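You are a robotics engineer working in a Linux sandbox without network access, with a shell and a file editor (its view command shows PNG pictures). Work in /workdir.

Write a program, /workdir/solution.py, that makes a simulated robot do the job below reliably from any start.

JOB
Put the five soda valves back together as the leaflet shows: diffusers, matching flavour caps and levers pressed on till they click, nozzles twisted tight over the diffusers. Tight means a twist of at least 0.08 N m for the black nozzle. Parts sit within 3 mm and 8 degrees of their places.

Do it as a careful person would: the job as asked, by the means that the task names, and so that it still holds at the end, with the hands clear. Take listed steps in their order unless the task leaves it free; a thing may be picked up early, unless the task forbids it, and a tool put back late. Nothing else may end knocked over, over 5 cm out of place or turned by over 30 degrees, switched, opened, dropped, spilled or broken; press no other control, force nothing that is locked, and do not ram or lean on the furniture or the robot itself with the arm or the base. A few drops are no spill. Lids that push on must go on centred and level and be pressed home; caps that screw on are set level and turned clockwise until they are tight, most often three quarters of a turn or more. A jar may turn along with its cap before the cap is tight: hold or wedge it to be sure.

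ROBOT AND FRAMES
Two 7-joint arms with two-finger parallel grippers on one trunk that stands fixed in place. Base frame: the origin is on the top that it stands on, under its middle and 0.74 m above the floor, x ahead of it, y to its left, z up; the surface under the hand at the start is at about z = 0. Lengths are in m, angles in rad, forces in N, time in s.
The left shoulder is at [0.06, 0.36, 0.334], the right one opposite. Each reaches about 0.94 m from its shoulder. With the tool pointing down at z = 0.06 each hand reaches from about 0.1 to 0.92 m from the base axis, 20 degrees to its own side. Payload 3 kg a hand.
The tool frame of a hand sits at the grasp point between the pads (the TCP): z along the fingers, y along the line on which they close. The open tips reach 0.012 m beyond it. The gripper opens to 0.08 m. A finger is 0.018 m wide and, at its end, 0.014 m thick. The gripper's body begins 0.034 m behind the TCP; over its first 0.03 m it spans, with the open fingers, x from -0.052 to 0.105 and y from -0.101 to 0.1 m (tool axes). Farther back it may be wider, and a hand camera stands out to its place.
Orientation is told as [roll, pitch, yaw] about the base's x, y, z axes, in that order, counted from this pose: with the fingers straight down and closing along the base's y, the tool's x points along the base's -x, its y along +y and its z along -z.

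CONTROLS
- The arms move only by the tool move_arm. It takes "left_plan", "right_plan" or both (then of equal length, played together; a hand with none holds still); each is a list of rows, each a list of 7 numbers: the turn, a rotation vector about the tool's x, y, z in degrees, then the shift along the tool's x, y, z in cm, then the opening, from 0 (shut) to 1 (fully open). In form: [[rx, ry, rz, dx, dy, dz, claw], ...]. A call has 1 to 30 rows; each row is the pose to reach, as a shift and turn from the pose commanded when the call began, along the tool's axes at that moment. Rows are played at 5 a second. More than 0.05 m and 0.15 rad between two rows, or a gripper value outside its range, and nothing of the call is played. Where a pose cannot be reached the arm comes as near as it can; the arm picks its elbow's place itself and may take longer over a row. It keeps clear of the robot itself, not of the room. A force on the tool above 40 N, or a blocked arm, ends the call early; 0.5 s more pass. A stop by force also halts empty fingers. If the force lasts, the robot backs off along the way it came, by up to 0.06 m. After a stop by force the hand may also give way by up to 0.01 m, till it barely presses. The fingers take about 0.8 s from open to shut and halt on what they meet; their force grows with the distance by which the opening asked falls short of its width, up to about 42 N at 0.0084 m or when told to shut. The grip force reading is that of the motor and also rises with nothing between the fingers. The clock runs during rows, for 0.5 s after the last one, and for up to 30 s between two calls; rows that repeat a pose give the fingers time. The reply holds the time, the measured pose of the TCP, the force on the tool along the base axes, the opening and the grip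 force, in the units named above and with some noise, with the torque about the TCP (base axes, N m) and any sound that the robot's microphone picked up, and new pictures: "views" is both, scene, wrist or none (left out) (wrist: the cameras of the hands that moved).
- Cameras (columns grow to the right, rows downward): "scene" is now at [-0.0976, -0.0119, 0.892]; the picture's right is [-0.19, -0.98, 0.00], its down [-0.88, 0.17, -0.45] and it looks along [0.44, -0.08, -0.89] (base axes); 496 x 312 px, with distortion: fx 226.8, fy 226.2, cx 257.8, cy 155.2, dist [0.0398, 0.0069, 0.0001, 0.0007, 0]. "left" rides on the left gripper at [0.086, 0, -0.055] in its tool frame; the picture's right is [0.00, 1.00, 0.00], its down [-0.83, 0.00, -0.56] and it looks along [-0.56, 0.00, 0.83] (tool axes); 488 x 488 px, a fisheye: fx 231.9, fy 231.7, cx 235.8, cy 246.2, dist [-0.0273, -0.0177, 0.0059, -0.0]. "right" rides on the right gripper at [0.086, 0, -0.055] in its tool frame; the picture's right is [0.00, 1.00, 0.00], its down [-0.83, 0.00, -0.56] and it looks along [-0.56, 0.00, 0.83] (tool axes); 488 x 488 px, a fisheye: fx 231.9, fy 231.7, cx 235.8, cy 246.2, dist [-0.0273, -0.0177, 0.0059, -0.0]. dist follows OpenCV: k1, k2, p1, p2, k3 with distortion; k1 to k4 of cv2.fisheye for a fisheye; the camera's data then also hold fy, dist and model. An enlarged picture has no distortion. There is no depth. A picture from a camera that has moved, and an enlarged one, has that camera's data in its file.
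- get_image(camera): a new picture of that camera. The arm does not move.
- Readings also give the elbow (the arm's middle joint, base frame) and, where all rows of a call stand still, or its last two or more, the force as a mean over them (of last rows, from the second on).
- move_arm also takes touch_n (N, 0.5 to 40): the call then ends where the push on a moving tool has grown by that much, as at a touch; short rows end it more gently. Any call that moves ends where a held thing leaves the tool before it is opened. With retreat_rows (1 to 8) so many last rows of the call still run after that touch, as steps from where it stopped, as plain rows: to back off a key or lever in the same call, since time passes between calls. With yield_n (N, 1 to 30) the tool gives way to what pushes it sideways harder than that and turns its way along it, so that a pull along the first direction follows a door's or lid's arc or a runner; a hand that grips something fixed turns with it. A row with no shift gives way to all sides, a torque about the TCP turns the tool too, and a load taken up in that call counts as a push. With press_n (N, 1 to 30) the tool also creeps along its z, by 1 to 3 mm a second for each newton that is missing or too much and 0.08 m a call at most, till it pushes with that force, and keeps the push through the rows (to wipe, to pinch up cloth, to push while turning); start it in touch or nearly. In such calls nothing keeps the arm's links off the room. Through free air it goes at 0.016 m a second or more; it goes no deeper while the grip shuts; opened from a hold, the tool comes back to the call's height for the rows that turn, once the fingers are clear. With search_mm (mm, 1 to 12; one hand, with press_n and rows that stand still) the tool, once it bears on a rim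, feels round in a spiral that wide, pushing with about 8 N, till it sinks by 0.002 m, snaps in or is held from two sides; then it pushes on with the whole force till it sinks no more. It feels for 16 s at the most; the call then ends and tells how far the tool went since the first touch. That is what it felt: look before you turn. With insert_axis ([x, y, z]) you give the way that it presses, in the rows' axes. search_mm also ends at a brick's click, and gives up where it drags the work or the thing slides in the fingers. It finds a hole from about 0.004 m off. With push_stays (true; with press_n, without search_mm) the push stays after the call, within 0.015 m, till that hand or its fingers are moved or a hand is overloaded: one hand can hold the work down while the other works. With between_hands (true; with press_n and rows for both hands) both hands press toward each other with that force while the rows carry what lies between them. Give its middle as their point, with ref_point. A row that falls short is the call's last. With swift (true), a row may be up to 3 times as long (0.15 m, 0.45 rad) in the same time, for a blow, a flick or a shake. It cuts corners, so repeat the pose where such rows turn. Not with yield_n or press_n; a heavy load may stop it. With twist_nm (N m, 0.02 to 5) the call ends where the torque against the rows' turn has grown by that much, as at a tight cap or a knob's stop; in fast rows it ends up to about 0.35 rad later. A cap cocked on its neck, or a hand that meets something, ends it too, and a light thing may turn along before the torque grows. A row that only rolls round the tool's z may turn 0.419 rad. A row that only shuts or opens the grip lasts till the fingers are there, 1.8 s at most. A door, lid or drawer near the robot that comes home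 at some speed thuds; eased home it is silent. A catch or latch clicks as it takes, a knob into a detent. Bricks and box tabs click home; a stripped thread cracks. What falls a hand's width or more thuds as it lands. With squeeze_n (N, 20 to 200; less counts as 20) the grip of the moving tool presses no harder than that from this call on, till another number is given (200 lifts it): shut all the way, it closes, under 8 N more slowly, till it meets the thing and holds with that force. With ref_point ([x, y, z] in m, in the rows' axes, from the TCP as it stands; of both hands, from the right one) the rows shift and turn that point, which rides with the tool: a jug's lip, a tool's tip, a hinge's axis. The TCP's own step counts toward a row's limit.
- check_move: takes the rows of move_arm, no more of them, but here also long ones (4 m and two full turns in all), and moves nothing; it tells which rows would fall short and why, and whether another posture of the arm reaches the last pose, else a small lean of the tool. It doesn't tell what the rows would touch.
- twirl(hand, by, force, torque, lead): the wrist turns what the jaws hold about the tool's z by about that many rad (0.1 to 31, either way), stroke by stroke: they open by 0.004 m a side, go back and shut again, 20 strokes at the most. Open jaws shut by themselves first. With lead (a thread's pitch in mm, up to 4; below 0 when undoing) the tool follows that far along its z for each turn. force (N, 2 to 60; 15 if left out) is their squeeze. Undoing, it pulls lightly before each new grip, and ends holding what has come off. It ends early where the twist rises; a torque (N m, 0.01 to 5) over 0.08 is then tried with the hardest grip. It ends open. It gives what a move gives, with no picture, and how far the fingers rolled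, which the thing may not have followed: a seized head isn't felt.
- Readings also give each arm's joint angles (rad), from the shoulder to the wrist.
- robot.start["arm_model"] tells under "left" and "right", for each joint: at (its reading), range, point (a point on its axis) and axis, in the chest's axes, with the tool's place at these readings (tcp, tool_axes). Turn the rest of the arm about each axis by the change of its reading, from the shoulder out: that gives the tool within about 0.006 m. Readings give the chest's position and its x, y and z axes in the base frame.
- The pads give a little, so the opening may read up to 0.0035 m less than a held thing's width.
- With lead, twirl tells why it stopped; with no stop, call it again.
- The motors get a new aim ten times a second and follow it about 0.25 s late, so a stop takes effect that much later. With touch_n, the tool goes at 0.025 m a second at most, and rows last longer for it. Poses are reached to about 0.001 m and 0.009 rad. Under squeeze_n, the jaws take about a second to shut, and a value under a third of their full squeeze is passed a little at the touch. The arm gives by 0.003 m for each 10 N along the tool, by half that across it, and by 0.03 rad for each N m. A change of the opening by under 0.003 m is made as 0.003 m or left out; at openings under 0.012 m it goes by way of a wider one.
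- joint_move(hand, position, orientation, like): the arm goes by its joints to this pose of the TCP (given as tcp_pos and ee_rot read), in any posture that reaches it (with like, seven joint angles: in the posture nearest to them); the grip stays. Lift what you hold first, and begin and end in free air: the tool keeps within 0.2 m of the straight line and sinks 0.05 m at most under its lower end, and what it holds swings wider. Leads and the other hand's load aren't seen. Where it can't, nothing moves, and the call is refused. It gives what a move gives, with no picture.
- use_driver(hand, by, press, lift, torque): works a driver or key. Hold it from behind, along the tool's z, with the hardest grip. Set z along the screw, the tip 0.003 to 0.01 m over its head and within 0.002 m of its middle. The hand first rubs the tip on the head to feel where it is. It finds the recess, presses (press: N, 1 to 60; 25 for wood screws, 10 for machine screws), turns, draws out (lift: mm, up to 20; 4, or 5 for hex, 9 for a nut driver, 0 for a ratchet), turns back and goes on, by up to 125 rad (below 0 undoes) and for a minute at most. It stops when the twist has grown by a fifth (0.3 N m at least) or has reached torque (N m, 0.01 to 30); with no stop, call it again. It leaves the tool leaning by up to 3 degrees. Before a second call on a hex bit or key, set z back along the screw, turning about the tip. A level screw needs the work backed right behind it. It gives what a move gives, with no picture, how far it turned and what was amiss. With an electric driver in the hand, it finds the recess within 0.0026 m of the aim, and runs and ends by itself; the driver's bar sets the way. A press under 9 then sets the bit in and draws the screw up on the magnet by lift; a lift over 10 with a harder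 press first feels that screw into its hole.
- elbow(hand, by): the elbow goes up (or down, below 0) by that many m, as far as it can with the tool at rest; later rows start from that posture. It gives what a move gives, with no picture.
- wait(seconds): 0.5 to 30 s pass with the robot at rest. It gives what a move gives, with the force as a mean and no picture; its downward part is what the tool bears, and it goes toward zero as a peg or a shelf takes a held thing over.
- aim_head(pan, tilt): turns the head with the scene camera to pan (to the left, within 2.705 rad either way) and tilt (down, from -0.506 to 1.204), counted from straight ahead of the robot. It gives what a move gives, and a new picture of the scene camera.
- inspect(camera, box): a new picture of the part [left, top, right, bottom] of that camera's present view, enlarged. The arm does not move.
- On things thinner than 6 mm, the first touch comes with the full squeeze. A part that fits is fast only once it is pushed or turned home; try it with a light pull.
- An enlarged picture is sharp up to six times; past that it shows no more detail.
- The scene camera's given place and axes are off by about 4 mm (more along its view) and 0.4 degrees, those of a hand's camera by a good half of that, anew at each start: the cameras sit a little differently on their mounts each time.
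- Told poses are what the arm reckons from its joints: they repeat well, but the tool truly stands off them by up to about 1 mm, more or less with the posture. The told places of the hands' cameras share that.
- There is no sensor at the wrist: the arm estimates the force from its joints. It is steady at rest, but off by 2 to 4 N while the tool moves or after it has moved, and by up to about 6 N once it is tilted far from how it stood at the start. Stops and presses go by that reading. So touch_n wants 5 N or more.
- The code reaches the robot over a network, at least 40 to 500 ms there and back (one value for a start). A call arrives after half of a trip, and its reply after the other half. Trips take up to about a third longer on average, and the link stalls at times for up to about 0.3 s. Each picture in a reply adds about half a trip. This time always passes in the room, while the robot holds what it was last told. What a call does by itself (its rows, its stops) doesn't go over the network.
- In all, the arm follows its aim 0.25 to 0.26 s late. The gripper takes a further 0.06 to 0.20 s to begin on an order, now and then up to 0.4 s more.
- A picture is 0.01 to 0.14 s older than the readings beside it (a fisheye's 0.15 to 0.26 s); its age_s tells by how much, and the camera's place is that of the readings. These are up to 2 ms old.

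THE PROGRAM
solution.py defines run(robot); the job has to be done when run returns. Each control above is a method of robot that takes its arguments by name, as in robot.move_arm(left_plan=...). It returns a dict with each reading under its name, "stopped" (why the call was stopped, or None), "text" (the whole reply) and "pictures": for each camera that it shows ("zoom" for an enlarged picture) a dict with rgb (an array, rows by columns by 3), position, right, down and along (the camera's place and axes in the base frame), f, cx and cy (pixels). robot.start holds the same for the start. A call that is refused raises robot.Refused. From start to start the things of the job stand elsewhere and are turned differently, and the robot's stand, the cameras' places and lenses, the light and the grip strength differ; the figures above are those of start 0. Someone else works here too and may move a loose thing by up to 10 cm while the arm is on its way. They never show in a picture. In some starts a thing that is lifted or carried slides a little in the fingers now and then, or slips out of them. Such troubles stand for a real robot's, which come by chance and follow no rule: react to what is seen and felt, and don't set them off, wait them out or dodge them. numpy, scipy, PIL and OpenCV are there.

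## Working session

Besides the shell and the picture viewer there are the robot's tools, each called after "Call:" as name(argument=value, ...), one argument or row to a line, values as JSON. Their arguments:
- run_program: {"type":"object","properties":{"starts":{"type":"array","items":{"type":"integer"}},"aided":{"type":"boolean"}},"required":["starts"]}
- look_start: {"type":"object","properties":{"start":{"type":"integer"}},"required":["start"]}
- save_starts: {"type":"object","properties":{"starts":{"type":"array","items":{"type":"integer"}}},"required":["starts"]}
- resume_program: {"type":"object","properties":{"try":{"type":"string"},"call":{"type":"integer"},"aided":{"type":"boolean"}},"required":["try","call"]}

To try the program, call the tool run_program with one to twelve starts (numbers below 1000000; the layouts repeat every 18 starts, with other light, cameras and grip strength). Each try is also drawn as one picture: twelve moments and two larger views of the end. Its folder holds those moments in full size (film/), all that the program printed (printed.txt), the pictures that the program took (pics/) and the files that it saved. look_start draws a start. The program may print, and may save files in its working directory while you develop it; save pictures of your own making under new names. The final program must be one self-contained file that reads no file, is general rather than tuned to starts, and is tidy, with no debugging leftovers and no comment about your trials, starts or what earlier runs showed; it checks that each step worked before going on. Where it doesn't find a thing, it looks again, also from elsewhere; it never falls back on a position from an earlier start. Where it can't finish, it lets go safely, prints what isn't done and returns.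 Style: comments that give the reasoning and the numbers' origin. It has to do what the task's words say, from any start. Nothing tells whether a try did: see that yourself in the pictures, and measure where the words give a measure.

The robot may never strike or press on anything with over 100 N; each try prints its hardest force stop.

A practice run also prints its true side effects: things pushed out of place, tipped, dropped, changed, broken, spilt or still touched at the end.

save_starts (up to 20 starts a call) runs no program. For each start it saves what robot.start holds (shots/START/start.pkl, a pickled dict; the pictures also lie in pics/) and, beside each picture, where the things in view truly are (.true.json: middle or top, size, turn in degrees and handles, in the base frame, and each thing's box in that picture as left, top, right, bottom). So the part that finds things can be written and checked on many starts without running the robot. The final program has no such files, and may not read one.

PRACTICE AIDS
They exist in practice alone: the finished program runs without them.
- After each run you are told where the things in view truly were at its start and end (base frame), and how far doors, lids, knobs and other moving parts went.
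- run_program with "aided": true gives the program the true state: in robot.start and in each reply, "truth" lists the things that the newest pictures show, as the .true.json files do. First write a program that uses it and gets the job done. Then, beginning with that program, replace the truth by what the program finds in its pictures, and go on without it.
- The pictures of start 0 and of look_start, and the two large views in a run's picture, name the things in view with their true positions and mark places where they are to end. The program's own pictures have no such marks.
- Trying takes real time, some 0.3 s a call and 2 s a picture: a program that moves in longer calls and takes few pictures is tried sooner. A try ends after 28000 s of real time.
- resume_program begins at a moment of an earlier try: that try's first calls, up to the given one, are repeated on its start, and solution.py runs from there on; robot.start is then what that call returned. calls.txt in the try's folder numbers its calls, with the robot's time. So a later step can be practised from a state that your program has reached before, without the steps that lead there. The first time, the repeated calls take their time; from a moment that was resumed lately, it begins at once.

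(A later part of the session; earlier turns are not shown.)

Call:
run_program(
  starts=[58,59,60,61,62,63,64,65],
  aided=true,
)

```text
start 58: the program ran to its end; ended at 1492 s after 916 calls; force stops 0; side effects: none; picture: runs/031_start58/film.png
truly, at the start (base frame, m): white diffuser middle [0.64, 0.085, 0.011], turned -173.0 degrees; white diffuser middle [0.235, -0.093, 0.011], turned -102.0 degrees; white diffuser middle [0.193, 0.033, 0.011], turned -23.0 degrees; white diffuser middle [0.159, -0.061, 0.011], turned 81.0 degrees; white diffuser middle [0.483, -0.04, 0.011], turned 13.0 degrees; black nozzle middle [0.19, 0.125, 0.022], turned 0.0 degrees; black nozzle middle [0.11, -0.089, 0.022], turned 179.0 degrees; black nozzle middle [0.473, -0.12, 0.022], turned -60.0 degrees; black nozzle middle [0.462, 0.06, 0.022], turned -104.0 degrees; black nozzle middle [0.287, 0.117, 0.022], turned 132.0 degrees; brown flavour cap middle [0.586, -0.554, 0.009], turned -99.0 degrees; orange flavour cap middle [0.655, -0.473, 0.009], turned -107.0 degrees; blue flavour cap middle [0.263, -0.136, 0.009], turned 124.0 degrees; green flavour cap middle [0.272, -0.458, 0.009], turned -179.0 degrees; red flavour cap middle [0.215, -0.406, 0.009], turned -75.0 degrees; cup lever middle [0.425, -0.405, 0.05], turned -90.0 degrees
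truly, at the end (base frame, m): white diffuser middle [0.365, -0.198, 0.067], turned -81.0 degrees; white diffuser middle [0.365, -0.13, 0.067], turned -91.0 degrees; white diffuser middle [0.365, -0.266, 0.067], turned -63.0 degrees; white diffuser middle [0.365, 0.006, 0.067], turned 61.0 degrees; white diffuser middle [0.365, -0.062, 0.067], turned 14.0 degrees; black nozzle middle [0.365, 0.006, 0.072], turned 151.0 degrees; black nozzle middle [0.365, -0.198, 0.072], turned -76.0 degrees; black nozzle middle [0.365, -0.062, 0.072], turned -179.0 degrees; black nozzle middle [0.365, -0.13, 0.072], turned -69.0 degrees; black nozzle middle [0.365, -0.266, 0.072], turned 15.0 degrees; brown flavour cap middle [0.313, 0.006, 0.059], turned -124.0 degrees; orange flavour cap middle [0.313, -0.062, 0.059], turned 170.0 degrees; green flavour cap middle [0.313, -0.198, 0.059], turned 60.0 degrees; red flavour cap middle [0.313, -0.266, 0.059], turned 46.0 degrees; cup lever middle [0.425, -0.405, 0.05], turned -90.0 degrees; cup lever middle [0.425, -0.465, 0.05], turned -90.0 degrees
Looking again: the blue cap slipped out of the fingers
Looking again: no cap is in view and in reach
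Looking again: no cap is in view and in reach
Looking again: no cap is in view and in reach
Looking again: no cap is in view and in reach
Looking again: no cap is in view and in reach
Looking again: no cap is in view and in reach
Looking again: no cap is in view and in reach
Looking again: no cap is in view and in reach
Looking again: no cap is in view and in reach
Looking again: no cap is in view and in reach
Looking again: no cap is in view and in reach
Giving up: no cap is in view and in reach
Not done: the cap of the blue valve.
Not done: the lever of the red valve.
Not done: the lever of the green valve.
Not done: the lever of the blue valve.
Not done: the lever of the orange valve.
Not done: the lever of the brown valve.
calls 916 clock 1491.7 real 1691

start 59: the program ran to its end; ended at 1584 s after 874 calls; force stops 0; side effects: none; picture: runs/031_start59/film.png
truly, at the start (base frame, m): white diffuser middle [0.484, 0.051, 0.011], turned -58.0 degrees; white diffuser middle [0.263, 0.199, 0.011], turned 179.0 degrees; white diffuser middle [0.35, 0.261, 0.011], turned 47.0 degrees; white diffuser middle [0.162, 0.019, 0.011], turned 170.0 degrees; white diffuser middle [0.217, 0.306, 0.011], turned -89.0 degrees; black nozzle middle [0.187, -0.063, 0.022], turned -68.0 degrees; black nozzle middle [0.24, 0.378, 0.022], turned 179.0 degrees; black nozzle middle [0.51, -0.17, 0.022], turned 123.0 degrees; black nozzle middle [0.32, 0.364, 0.022], turned 67.0 degrees; black nozzle middle [0.453, 0.304, 0.022], turned -57.0 degrees; brown flavour cap middle [0.437, -0.358, 0.009], turned 164.0 degrees; orange flavour cap middle [0.236, -0.151, 0.009], turned -136.0 degrees; blue flavour cap middle [0.543, -0.362, 0.009], turned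 -152.0 degrees; green flavour cap middle [0.18, -0.14, 0.009], turned -158.0 degrees; red flavour cap middle [0.191, -0.294, 0.009], turned 33.0 degrees; cup lever middle [0.425, -0.405, 0.05], turned -90.0 degrees
truly, at the end (base frame, m): white diffuser middle [0.365, -0.198, 0.067], turned -59.0 degrees; white diffuser middle [0.365, -0.266, 0.067], turned 67.0 degrees; black nozzle middle [0.365, -0.13, 0.072], turned 54.0 degrees; black nozzle middle [0.365, -0.062, 0.072], turned 21.0 degrees; black nozzle middle [0.365, -0.198, 0.072], turned -100.0 degrees; black nozzle middle [0.365, -0.266, 0.072], turned -163.0 degrees; black nozzle middle [0.365, 0.006, 0.072], turned 153.0 degrees; brown flavour cap middle [0.313, 0.006, 0.059], turned -121.0 degrees; orange flavour cap middle [0.313, -0.062, 0.059], turned -136.0 degrees; blue flavour cap middle [0.313, -0.13, 0.059], turned -71.0 degrees; green flavour cap middle [0.313, -0.198, 0.059], turned -157.0 degrees; red flavour cap middle [0.313, -0.266, 0.059], turned -168.0 degrees; cup lever middle [0.417, 0.006, 0.094], turned -90.0 degrees; cup lever middle [0.417, -0.198, 0.094], turned -90.0 degrees; cup lever middle [0.417, -0.13, 0.094], turned -90.0 degrees; cup lever middle [0.417, -0.266, 0.094], turned -90.0 degrees
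Looking again: the fingers missed the white diffuser
Looking again: the blue cap slipped out of the fingers
Looking again: the black lever slipped out of the fingers
calls 874 clock 1584.1 real 1691

start 60: the program ran to its end; ended at 1845 s after 1071 calls; force stops 3, the hardest at 40 N; side effects: none; picture: runs/031_start60/film.png
truly, at the start (base frame, m): white diffuser middle [0.477, 0.124, 0.011], turned 61.0 degrees; white diffuser middle [0.534, 0.226, 0.011], turned -135.0 degrees; white diffuser middle [0.46, 0.326, 0.011], turned -70.0 degrees; white diffuser middle [0.282, 0.238, 0.011], turned -173.0 degrees; white diffuser middle [0.37, 0.297, 0.011], turned 67.0 degrees; black nozzle middle [0.279, 0.299, 0.022], turned 21.0 degrees; black nozzle middle [0.55, 0.285, 0.022], turned 112.0 degrees; black nozzle middle [0.467, 0.027, 0.022], turned 58.0 degrees; black nozzle middle [0.239, 0.173, 0.022], turned 107.0 degrees; black nozzle middle [0.26, 0.039, 0.022], turned -19.0 degrees; brown flavour cap middle [0.367, -0.324, 0.009], turned -102.0 degrees; orange flavour cap middle [0.237, -0.284, 0.009], turned -153.0 degrees; blue flavour cap middle [0.457, -0.511, 0.009], turned -55.0 degrees; green flavour cap middle [0.213, -0.093, 0.009], turned 134.0 degrees; cup lever middle [0.425, -0.305, 0.05], turned -90.0 degrees; cup lever middle [0.425, -0.365, 0.05], turned -90.0 degrees
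truly, at the end (base frame, m): white diffuser middle [0.365, 0.038, 0.067], turned -59.0 degrees; white diffuser middle [0.365, 0.106, 0.067], turned -69.0 degrees; white diffuser middle [0.365, -0.03, 0.067], turned -169.0 degrees; black nozzle middle [0.365, -0.166, 0.072], turned -146.0 degrees; black nozzle middle [0.365, 0.106, 0.072], turned -78.0 degrees; black nozzle middle [0.365, 0.038, 0.072], turned -62.0 degrees; black nozzle middle [0.365, -0.03, 0.072], turned -12.0 degrees; black nozzle middle [0.365, -0.098, 0.072], turned 102.0 degrees; brown flavour cap middle [0.313, 0.106, 0.059], turned -36.0 degrees; orange flavour cap middle [0.313, 0.038, 0.059], turned -16.0 degrees; blue flavour cap middle [0.313, -0.03, 0.059], turned -136.0 degrees; green flavour cap middle [0.313, -0.098, 0.059], turned 134.0 degrees; red flavour cap middle [0.313, -0.166, 0.059], turned -115.0 degrees; cup lever middle [0.417, 0.038, 0.094], turned -90.0 degrees; cup lever middle [0.417, 0.106, 0.094], turned -90.0 degrees; cup lever middle [0.417, -0.166, 0.094], turned -91.0 degrees
Looking again: the white diffuser is not where it was
Looking again: the white diffuser slipped out of the fingers
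Looking again: the brown cap slipped out of the fingers
Looking again: the black lever slipped out of the fingers
Looking again: stopped in row 2 (right hand): the force on the tool passed its limit at 40 N (the readings are from after the stop); the commanded pose is now the measured one
Looking again: stopped in row 2 (right hand): the force on the tool passed its limit at 40 N (the readings are from after the stop); the commanded pose is now the measured one
Looking again: the fingers missed the black lever
calls 1071 clock 1845.0 real 1959

start 61: the program ran to its end; ended at 3451 s after 1961 calls; force stops 0; side effects: none; picture: runs/031_start61/film.png
truly, at the start (base frame, m): white diffuser middle [0.251, -0.016, 0.011], turned 3.0 degrees; white diffuser middle [0.455, 0.333, 0.011], turned 75.0 degrees; white diffuser middle [0.27, 0.115, 0.011], turned 149.0 degrees; white diffuser middle [0.506, 0.113, 0.011], turned 7.0 degrees; black nozzle middle [0.378, 0.43, 0.022], turned -35.0 degrees; black nozzle middle [0.267, 0.379, 0.022], turned 120.0 degrees; black nozzle middle [0.163, 0.155, 0.022], turned -26.0 degrees; black nozzle middle [0.518, 0.36, 0.022], turned -65.0 degrees; black nozzle middle [0.259, 0.254, 0.022], turned -47.0 degrees; brown flavour cap middle [0.206, -0.277, 0.009], turned 138.0 degrees; orange flavour cap middle [0.266, -0.192, 0.009], turned 125.0 degrees; blue flavour cap middle [0.476, -0.163, 0.009], turned 55.0 degrees; green flavour cap middle [0.546, -0.34, 0.009], turned -22.0 degrees; red flavour cap middle [0.281, -0.293, 0.009], turned 6.0 degrees; cup lever middle [0.425, -0.305, 0.05], turned -90.0 degrees; cup lever middle [0.425, -0.365, 0.05], turned -90.0 degrees
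truly, at the end (base frame, m): white diffuser middle [0.365, 0.106, 0.067], turned 76.0 degrees; white diffuser middle [0.365, 0.038, 0.067], turned 147.0 degrees; black nozzle middle [0.365, -0.03, 0.072], turned 175.0 degrees; black nozzle middle [0.365, -0.166, 0.072], turned 42.0 degrees; black nozzle middle [0.365, 0.038, 0.072], turned -125.0 degrees; black nozzle middle [0.365, 0.106, 0.072], turned 146.0 degrees; black nozzle middle [0.365, -0.098, 0.072], turned 64.0 degrees; brown flavour cap middle [0.313, 0.106, 0.059], turned -16.0 degrees; orange flavour cap middle [0.313, 0.038, 0.059], turned 125.0 degrees; blue flavour cap middle [0.313, -0.03, 0.059], turned -105.0 degrees; green flavour cap middle [0.313, -0.098, 0.059], turned -111.0 degrees; red flavour cap middle [0.313, -0.166, 0.059], turned -18.0 degrees; cup lever middle [0.417, 0.106, 0.094], turned -90.0 degrees; cup lever middle [0.409, -0.254, 0.018], turned -90.0 degrees; cup lever middle [0.417, -0.03, 0.094], turned -90.0 degrees; cup lever middle [0.417, 0.038, 0.094], turned -90.0 degrees
Looking again: the right arm does not get there
Looking again: the right arm does not get there
Looking again: the green cap slipped out of the fingers
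Looking again: the black lever slipped out of the fingers
Looking again: the black lever slipped out of the fingers
Looking again: the fingers missed the black lever
Looking again: the fingers missed the black lever
Looking again: the fingers missed the black lever
Looking again: no lever is in view and in reach
Looking again: no lever is in view and in reach
Looking again: no lever is in view and in reach
Looking again: the fingers missed the black lever
Looking again: no lever is in view and in reach
Looking again: the fingers missed the black lever
Looking again: no lever is in view and in reach
Looking again: stopped in row 2 (right hand): the force on the tool changed by as much as was asked; the commanded pose now lies on the row's line, as far along as the tool got
Looking again: the fingers missed the black lever
Looking again: the fingers missed the black lever
Looking again: the black lever is not where it was
Looking again: the fingers missed the black lever
Looking again: stopped in row 2 (right hand): the force on the tool changed by as much as was asked; the commanded pose now lies on the row's line, as far along as the tool got
Looking again: stopped in row 2 (right hand): the force on the tool changed by as much as was asked; the commanded pose now lies on the row's line, as far along as the tool got
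Looking again: stopped in row 2 (right hand): the force on the tool changed by as much as was asked; the commanded pose now lies on the row's line, as far along as the tool got
Looking again: the fingers missed the black lever
Giving up: no headway with the levers
Not done: the lever of the green valve.
calls 1953 clock 3450.7 real 3748

start 62: the program ran to its end; ended at 1761 s after 996 calls; force stops 0; side effects: none; picture: runs/031_start62/film.png
truly, at the start (base frame, m): white diffuser middle [0.345, 0.349, 0.011], turned -127.0 degrees; white diffuser middle [0.467, 0.115, 0.011], turned 19.0 degrees; white diffuser middle [0.434, 0.249, 0.011], turned -22.0 degrees; white diffuser middle [0.451, 0.348, 0.011], turned 166.0 degrees; white diffuser middle [0.314, 0.39, 0.011], turned -128.0 degrees; black nozzle middle [0.31, 0.223, 0.022], turned -71.0 degrees; black nozzle middle [0.266, 0.153, 0.022], turned -77.0 degrees; black nozzle middle [0.49, -0.15, 0.022], turned -136.0 degrees; black nozzle middle [0.168, 0.168, 0.022], turned 29.0 degrees; black nozzle middle [0.442, 0.194, 0.022], turned 119.0 degrees; brown flavour cap middle [0.188, -0.055, 0.009], turned 39.0 degrees; orange flavour cap middle [0.26, -0.194, 0.009], turned 93.0 degrees; blue flavour cap middle [0.098, -0.231, 0.009], turned 24.0 degrees; green flavour cap middle [0.372, -0.485, 0.009], turned 97.0 degrees; red flavour cap middle [0.252, -0.072, 0.009], turned 140.0 degrees; cup lever middle [0.425, -0.305, 0.05], turned -90.0 degrees
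truly, at the end (base frame, m): black nozzle middle [0.365, 0.106, 0.072], turned 85.0 degrees; black nozzle middle [0.365, 0.038, 0.072], turned 177.0 degrees; black nozzle middle [0.365, -0.098, 0.072], turned 110.0 degrees; black nozzle middle [0.365, -0.03, 0.072], turned -101.0 degrees; black nozzle middle [0.365, -0.166, 0.072], turned 9.0 degrees; brown flavour cap middle [0.313, 0.106, 0.059], turned 15.0 degrees; orange flavour cap middle [0.313, 0.038, 0.059], turned 153.0 degrees; blue flavour cap middle [0.313, -0.03, 0.059], turned 161.0 degrees; green flavour cap middle [0.313, -0.098, 0.059], turned 87.0 degrees; red flavour cap middle [0.313, -0.166, 0.059], turned 144.0 degrees; cup lever middle [0.417, -0.166, 0.094], turned -90.0 degrees; cup lever middle [0.417, 0.038, 0.094], turned -90.0 degrees; cup lever middle [0.417, 0.106, 0.094], turned -90.0 degrees; cup lever middle [0.417, -0.098, 0.094], turned -90.0 degrees; cup lever middle [0.417, -0.03, 0.094], turned -90.0 degrees
Looking again: the orange cap slipped out of the fingers
Looking again: the black lever slipped out of the fingers
Looking again: the right arm does not get there
Looking again: the black lever slipped out of the fingers
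calls 995 clock 1761.0 real 1813

start 63: the program ran to its end; ended at 2262 s after 1245 calls; force stops 0; side effects: none; picture: runs/031_start63/film.png
truly, at the start (base frame, m): white diffuser middle [0.586, 0.243, 0.011], turned -104.0 degrees; white diffuser middle [0.223, 0.371, 0.011], turned -127.0 degrees; white diffuser middle [0.28, 0.372, 0.011], turned 150.0 degrees; white diffuser middle [0.301, 0.447, 0.011], turned 65.0 degrees; white diffuser middle [0.283, 0.511, 0.011], turned 135.0 degrees; black nozzle middle [0.379, 0.346, 0.022], turned -111.0 degrees; black nozzle middle [0.104, 0.122, 0.022], turned -154.0 degrees; black nozzle middle [0.476, 0.016, 0.022], turned -101.0 degrees; black nozzle middle [0.265, 0.12, 0.022], turned 47.0 degrees; black nozzle middle [0.357, 0.278, 0.022], turned -92.0 degrees; brown flavour cap middle [0.406, -0.252, 0.009], turned 47.0 degrees; orange flavour cap middle [0.194, -0.102, 0.009], turned -168.0 degrees; blue flavour cap middle [0.52, -0.274, 0.009], turned -65.0 degrees; green flavour cap middle [0.457, -0.213, 0.009], turned 19.0 degrees; red flavour cap middle [0.293, -0.313, 0.009], turned 100.0 degrees; cup lever middle [0.425, -0.305, 0.05], turned -90.0 degrees
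truly, at the end (base frame, m): white diffuser middle [0.365, -0.03, 0.067], turned -116.0 degrees; white diffuser middle [0.365, -0.166, 0.067], turned 154.0 degrees; white diffuser middle [0.365, -0.098, 0.067], turned 74.0 degrees; black nozzle middle [0.365, -0.166, 0.072], turned 100.0 degrees; black nozzle middle [0.365, 0.038, 0.072], turned 38.0 degrees; black nozzle middle [0.365, -0.098, 0.072], turned 141.0 degrees; black nozzle middle [0.365, -0.03, 0.072], turned 151.0 degrees; black nozzle middle [0.365, 0.106, 0.072], turned 61.0 degrees; brown flavour cap middle [0.313, 0.106, 0.059], turned -149.0 degrees; orange flavour cap middle [0.313, 0.038, 0.059], turned -168.0 degrees; blue flavour cap middle [0.313, -0.03, 0.059], turned 80.0 degrees; green flavour cap middle [0.313, -0.098, 0.059], turned 89.0 degrees; red flavour cap middle [0.313, -0.166, 0.059], turned 85.0 degrees; cup lever middle [0.417, -0.166, 0.094], turned -90.0 degrees; cup lever middle [0.417, 0.038, 0.094], turned -90.0 degrees; cup lever middle [0.417, -0.03, 0.094], turned -90.0 degrees
Looking again: the black nozzle is not where it was
Looking again: the brown cap slipped out of the fingers
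Looking again: the brown cap slipped out of the fingers
Looking again: the brown cap is not where it was
Looking again: the brown cap does not go on
Looking again: the brown cap is not on its seat
Looking again: the fingers missed the brown cap
Looking again: the black lever slipped out of the fingers
calls 1245 clock 2261.9 real 3461

start 64: the program ran to its end; ended at 1486 s after 925 calls; force stops 1, the hardest at 40 N; side effects: none; picture: runs/031_start64/film.png
truly, at the start (base frame, m): white diffuser middle [0.294, 0.441, 0.011], turned -16.0 degrees; white diffuser middle [0.472, 0.543, 0.011], turned 139.0 degrees; white diffuser middle [0.249, 0.308, 0.011], turned 72.0 degrees; white diffuser middle [0.234, 0.216, 0.011], turned 45.0 degrees; white diffuser middle [0.546, 0.152, 0.011], turned -118.0 degrees; black nozzle middle [0.334, 0.496, 0.022], turned -29.0 degrees; black nozzle middle [0.492, 0.041, 0.022], turned 107.0 degrees; black nozzle middle [0.214, 0.382, 0.022], turned 0.0 degrees; black nozzle middle [0.506, 0.285, 0.022], turned -113.0 degrees; black nozzle middle [0.576, 0.444, 0.022], turned -15.0 degrees; brown flavour cap middle [0.497, -0.022, 0.009], turned 7.0 degrees; orange flavour cap middle [0.359, -0.217, 0.009], turned -12.0 degrees; blue flavour cap middle [0.243, -0.341, 0.009], turned -127.0 degrees; green flavour cap middle [0.213, -0.262, 0.009], turned 36.0 degrees; red flavour cap middle [0.486, -0.378, 0.009], turned 26.0 degrees; cup lever middle [0.425, -0.205, 0.05], turned -90.0 degrees
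truly, at the end (base frame, m): white diffuser middle [0.365, 0.002, 0.067], turned 128.0 degrees; white diffuser middle [0.365, 0.07, 0.067], turned 122.0 degrees; white diffuser middle [0.365, -0.066, 0.067], turned 45.0 degrees; black nozzle middle [0.365, 0.07, 0.072], turned 108.0 degrees; black nozzle middle [0.365, 0.138, 0.072], turned -136.0 degrees; black nozzle middle [0.365, 0.002, 0.072], turned 20.0 degrees; black nozzle middle [0.365, 0.206, 0.072], turned 38.0 degrees; black nozzle middle [0.365, -0.066, 0.072], turned -164.0 degrees; brown flavour cap middle [0.313, 0.206, 0.059], turned -59.0 degrees; orange flavour cap middle [0.313, 0.138, 0.059], turned 13.0 degrees; blue flavour cap middle [0.313, 0.07, 0.059], turned 88.0 degrees; green flavour cap middle [0.313, 0.002, 0.059], turned -124.0 degrees; red flavour cap middle [0.313, -0.066, 0.059], turned -60.0 degrees; cup lever middle [0.417, 0.206, 0.094], turned -90.0 degrees; cup lever middle [0.417, 0.138, 0.094], turned -90.0 degrees; cup lever middle [0.417, -0.066, 0.094], turned -90.0 degrees
Looking again: the brown cap slipped out of the fingers
Looking again: the brown cap slipped out of the fingers
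Looking again: the black lever slipped out of the fingers
Looking again: the fingers missed the black lever
calls 925 clock 1486.0 real 1655

start 65: the program ran to its end; ended at 847 s after 495 calls; force stops 1, the hardest at 40 N; side effects: none; picture: runs/031_start65/film.png
truly, at the start (base frame, m): white diffuser middle [0.385, 0.278, 0.011], turned 155.0 degrees; white diffuser middle [0.259, 0.275, 0.011], turned 110.0 degrees; white diffuser middle [0.303, 0.547, 0.011], turned 126.0 degrees; white diffuser middle [0.506, 0.113, 0.011], turned -95.0 degrees; black nozzle middle [0.408, 0.37, 0.022], turned 156.0 degrees; black nozzle middle [0.23, 0.427, 0.022], turned -78.0 degrees; black nozzle middle [0.565, 0.465, 0.022], turned -160.0 degrees; black nozzle middle [0.48, 0.282, 0.022], turned 88.0 degrees; black nozzle middle [0.504, 0.027, 0.022], turned 137.0 degrees; brown flavour cap middle [0.498, -0.083, 0.009], turned -147.0 degrees; orange flavour cap middle [0.116, -0.179, 0.009], turned -9.0 degrees; blue flavour cap middle [0.369, -0.148, 0.009], turned -98.0 degrees; green flavour cap middle [0.24, -0.095, 0.009], turned 54.0 degrees; red flavour cap middle [0.541, -0.256, 0.009], turned 112.0 degrees; cup lever middle [0.425, -0.205, 0.05], turned -90.0 degrees; cup lever middle [0.425, -0.265, 0.05], turned -90.0 degrees
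truly, at the end (base frame, m): black nozzle middle [0.365, -0.066, 0.072], turned -51.0 degrees; black nozzle middle [0.365, 0.138, 0.072], turned 102.0 degrees; black nozzle middle [0.365, 0.206, 0.072], turned -9.0 degrees; black nozzle middle [0.365, 0.07, 0.072], turned -135.0 degrees; black nozzle middle [0.365, 0.002, 0.072], turned -112.0 degrees; brown flavour cap middle [0.313, 0.206, 0.059], turned 179.0 degrees; orange flavour cap middle [0.116, -0.179, 0.009], turned -9.0 degrees; blue flavour cap middle [0.355, -0.093, 0.059], turned -96.0 degrees; green flavour cap middle [0.313, 0.002, 0.059], turned 64.0 degrees; red flavour cap middle [0.541, -0.256, 0.009], turned 112.0 degrees; cup lever middle [0.425, -0.205, 0.05], turned -90.0 degrees; cup lever middle [0.425, -0.265, 0.05], turned -90.0 degrees; cup lever middle [0.425, -0.325, 0.05], turned -90.0 degrees; cup lever middle [0.485, -0.235, 0.05], turned -90.0 degrees; cup lever middle [0.485, -0.295, 0.05], turned -90.0 degrees; valve leaflet middle [0.674, 0.07, 0.133], turned -90.0 degrees
Looking again: the blue cap slipped out of the fingers
Looking again: the left arm finds no clear way
Looking again: the left arm finds no clear way
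Looking again: the left arm finds no clear way
Looking again: the left arm finds no clear way
Looking again: the left arm finds no clear way
Looking again: the left arm finds no clear way
Looking again: the left arm finds no clear way
Looking again: the left arm finds no clear way
Looking again: the left arm finds no clear way
Looking again: the left arm finds no clear way
Giving up: the left arm finds no clear way
Not done: the cap of the red valve.
Not done: the cap of the blue valve.
Not done: the cap of the orange valve.
Not done: the lever of the red valve.
Not done: the lever of the green valve.
Not done: the lever of the blue valve.
Not done: the lever of the orange valve.
Not done: the lever of the brown valve.
calls 495 clock 846.7 real 984
```

```bash
cd /workdir; ls; ls runs | tail -20; wc -l src/*.py; cat tools/build.sh
```

```text
pics
runs
shots
solution.py
src
start0
tools
029_start45
029_start46
029_start47
029_start49
030_start50
030_start51
030_start52
030_start53
030_start54
030_start55
030_start56
030_start57
031_start58
031_start59
031_start60
031_start61
031_start62
031_start63
031_start64
031_start65
   372 src/a_model.py
   493 src/b_vision.py
   267 src/c_arm.py
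   349 src/d_plan.py
   491 src/e_job.py
    69 src/z_debug.py
  2041 total
#!/bin/sh
cd /workdir; cat src/[a-y]_*.py > solution.py; [ "$1" = final ] || cat src/z_debug.py >> solution.py; python -m pyflakes solution.py 2>/dev/null; python -c "import runpy; runpy.run_path('solution.py')"; wc -l solution.py
```

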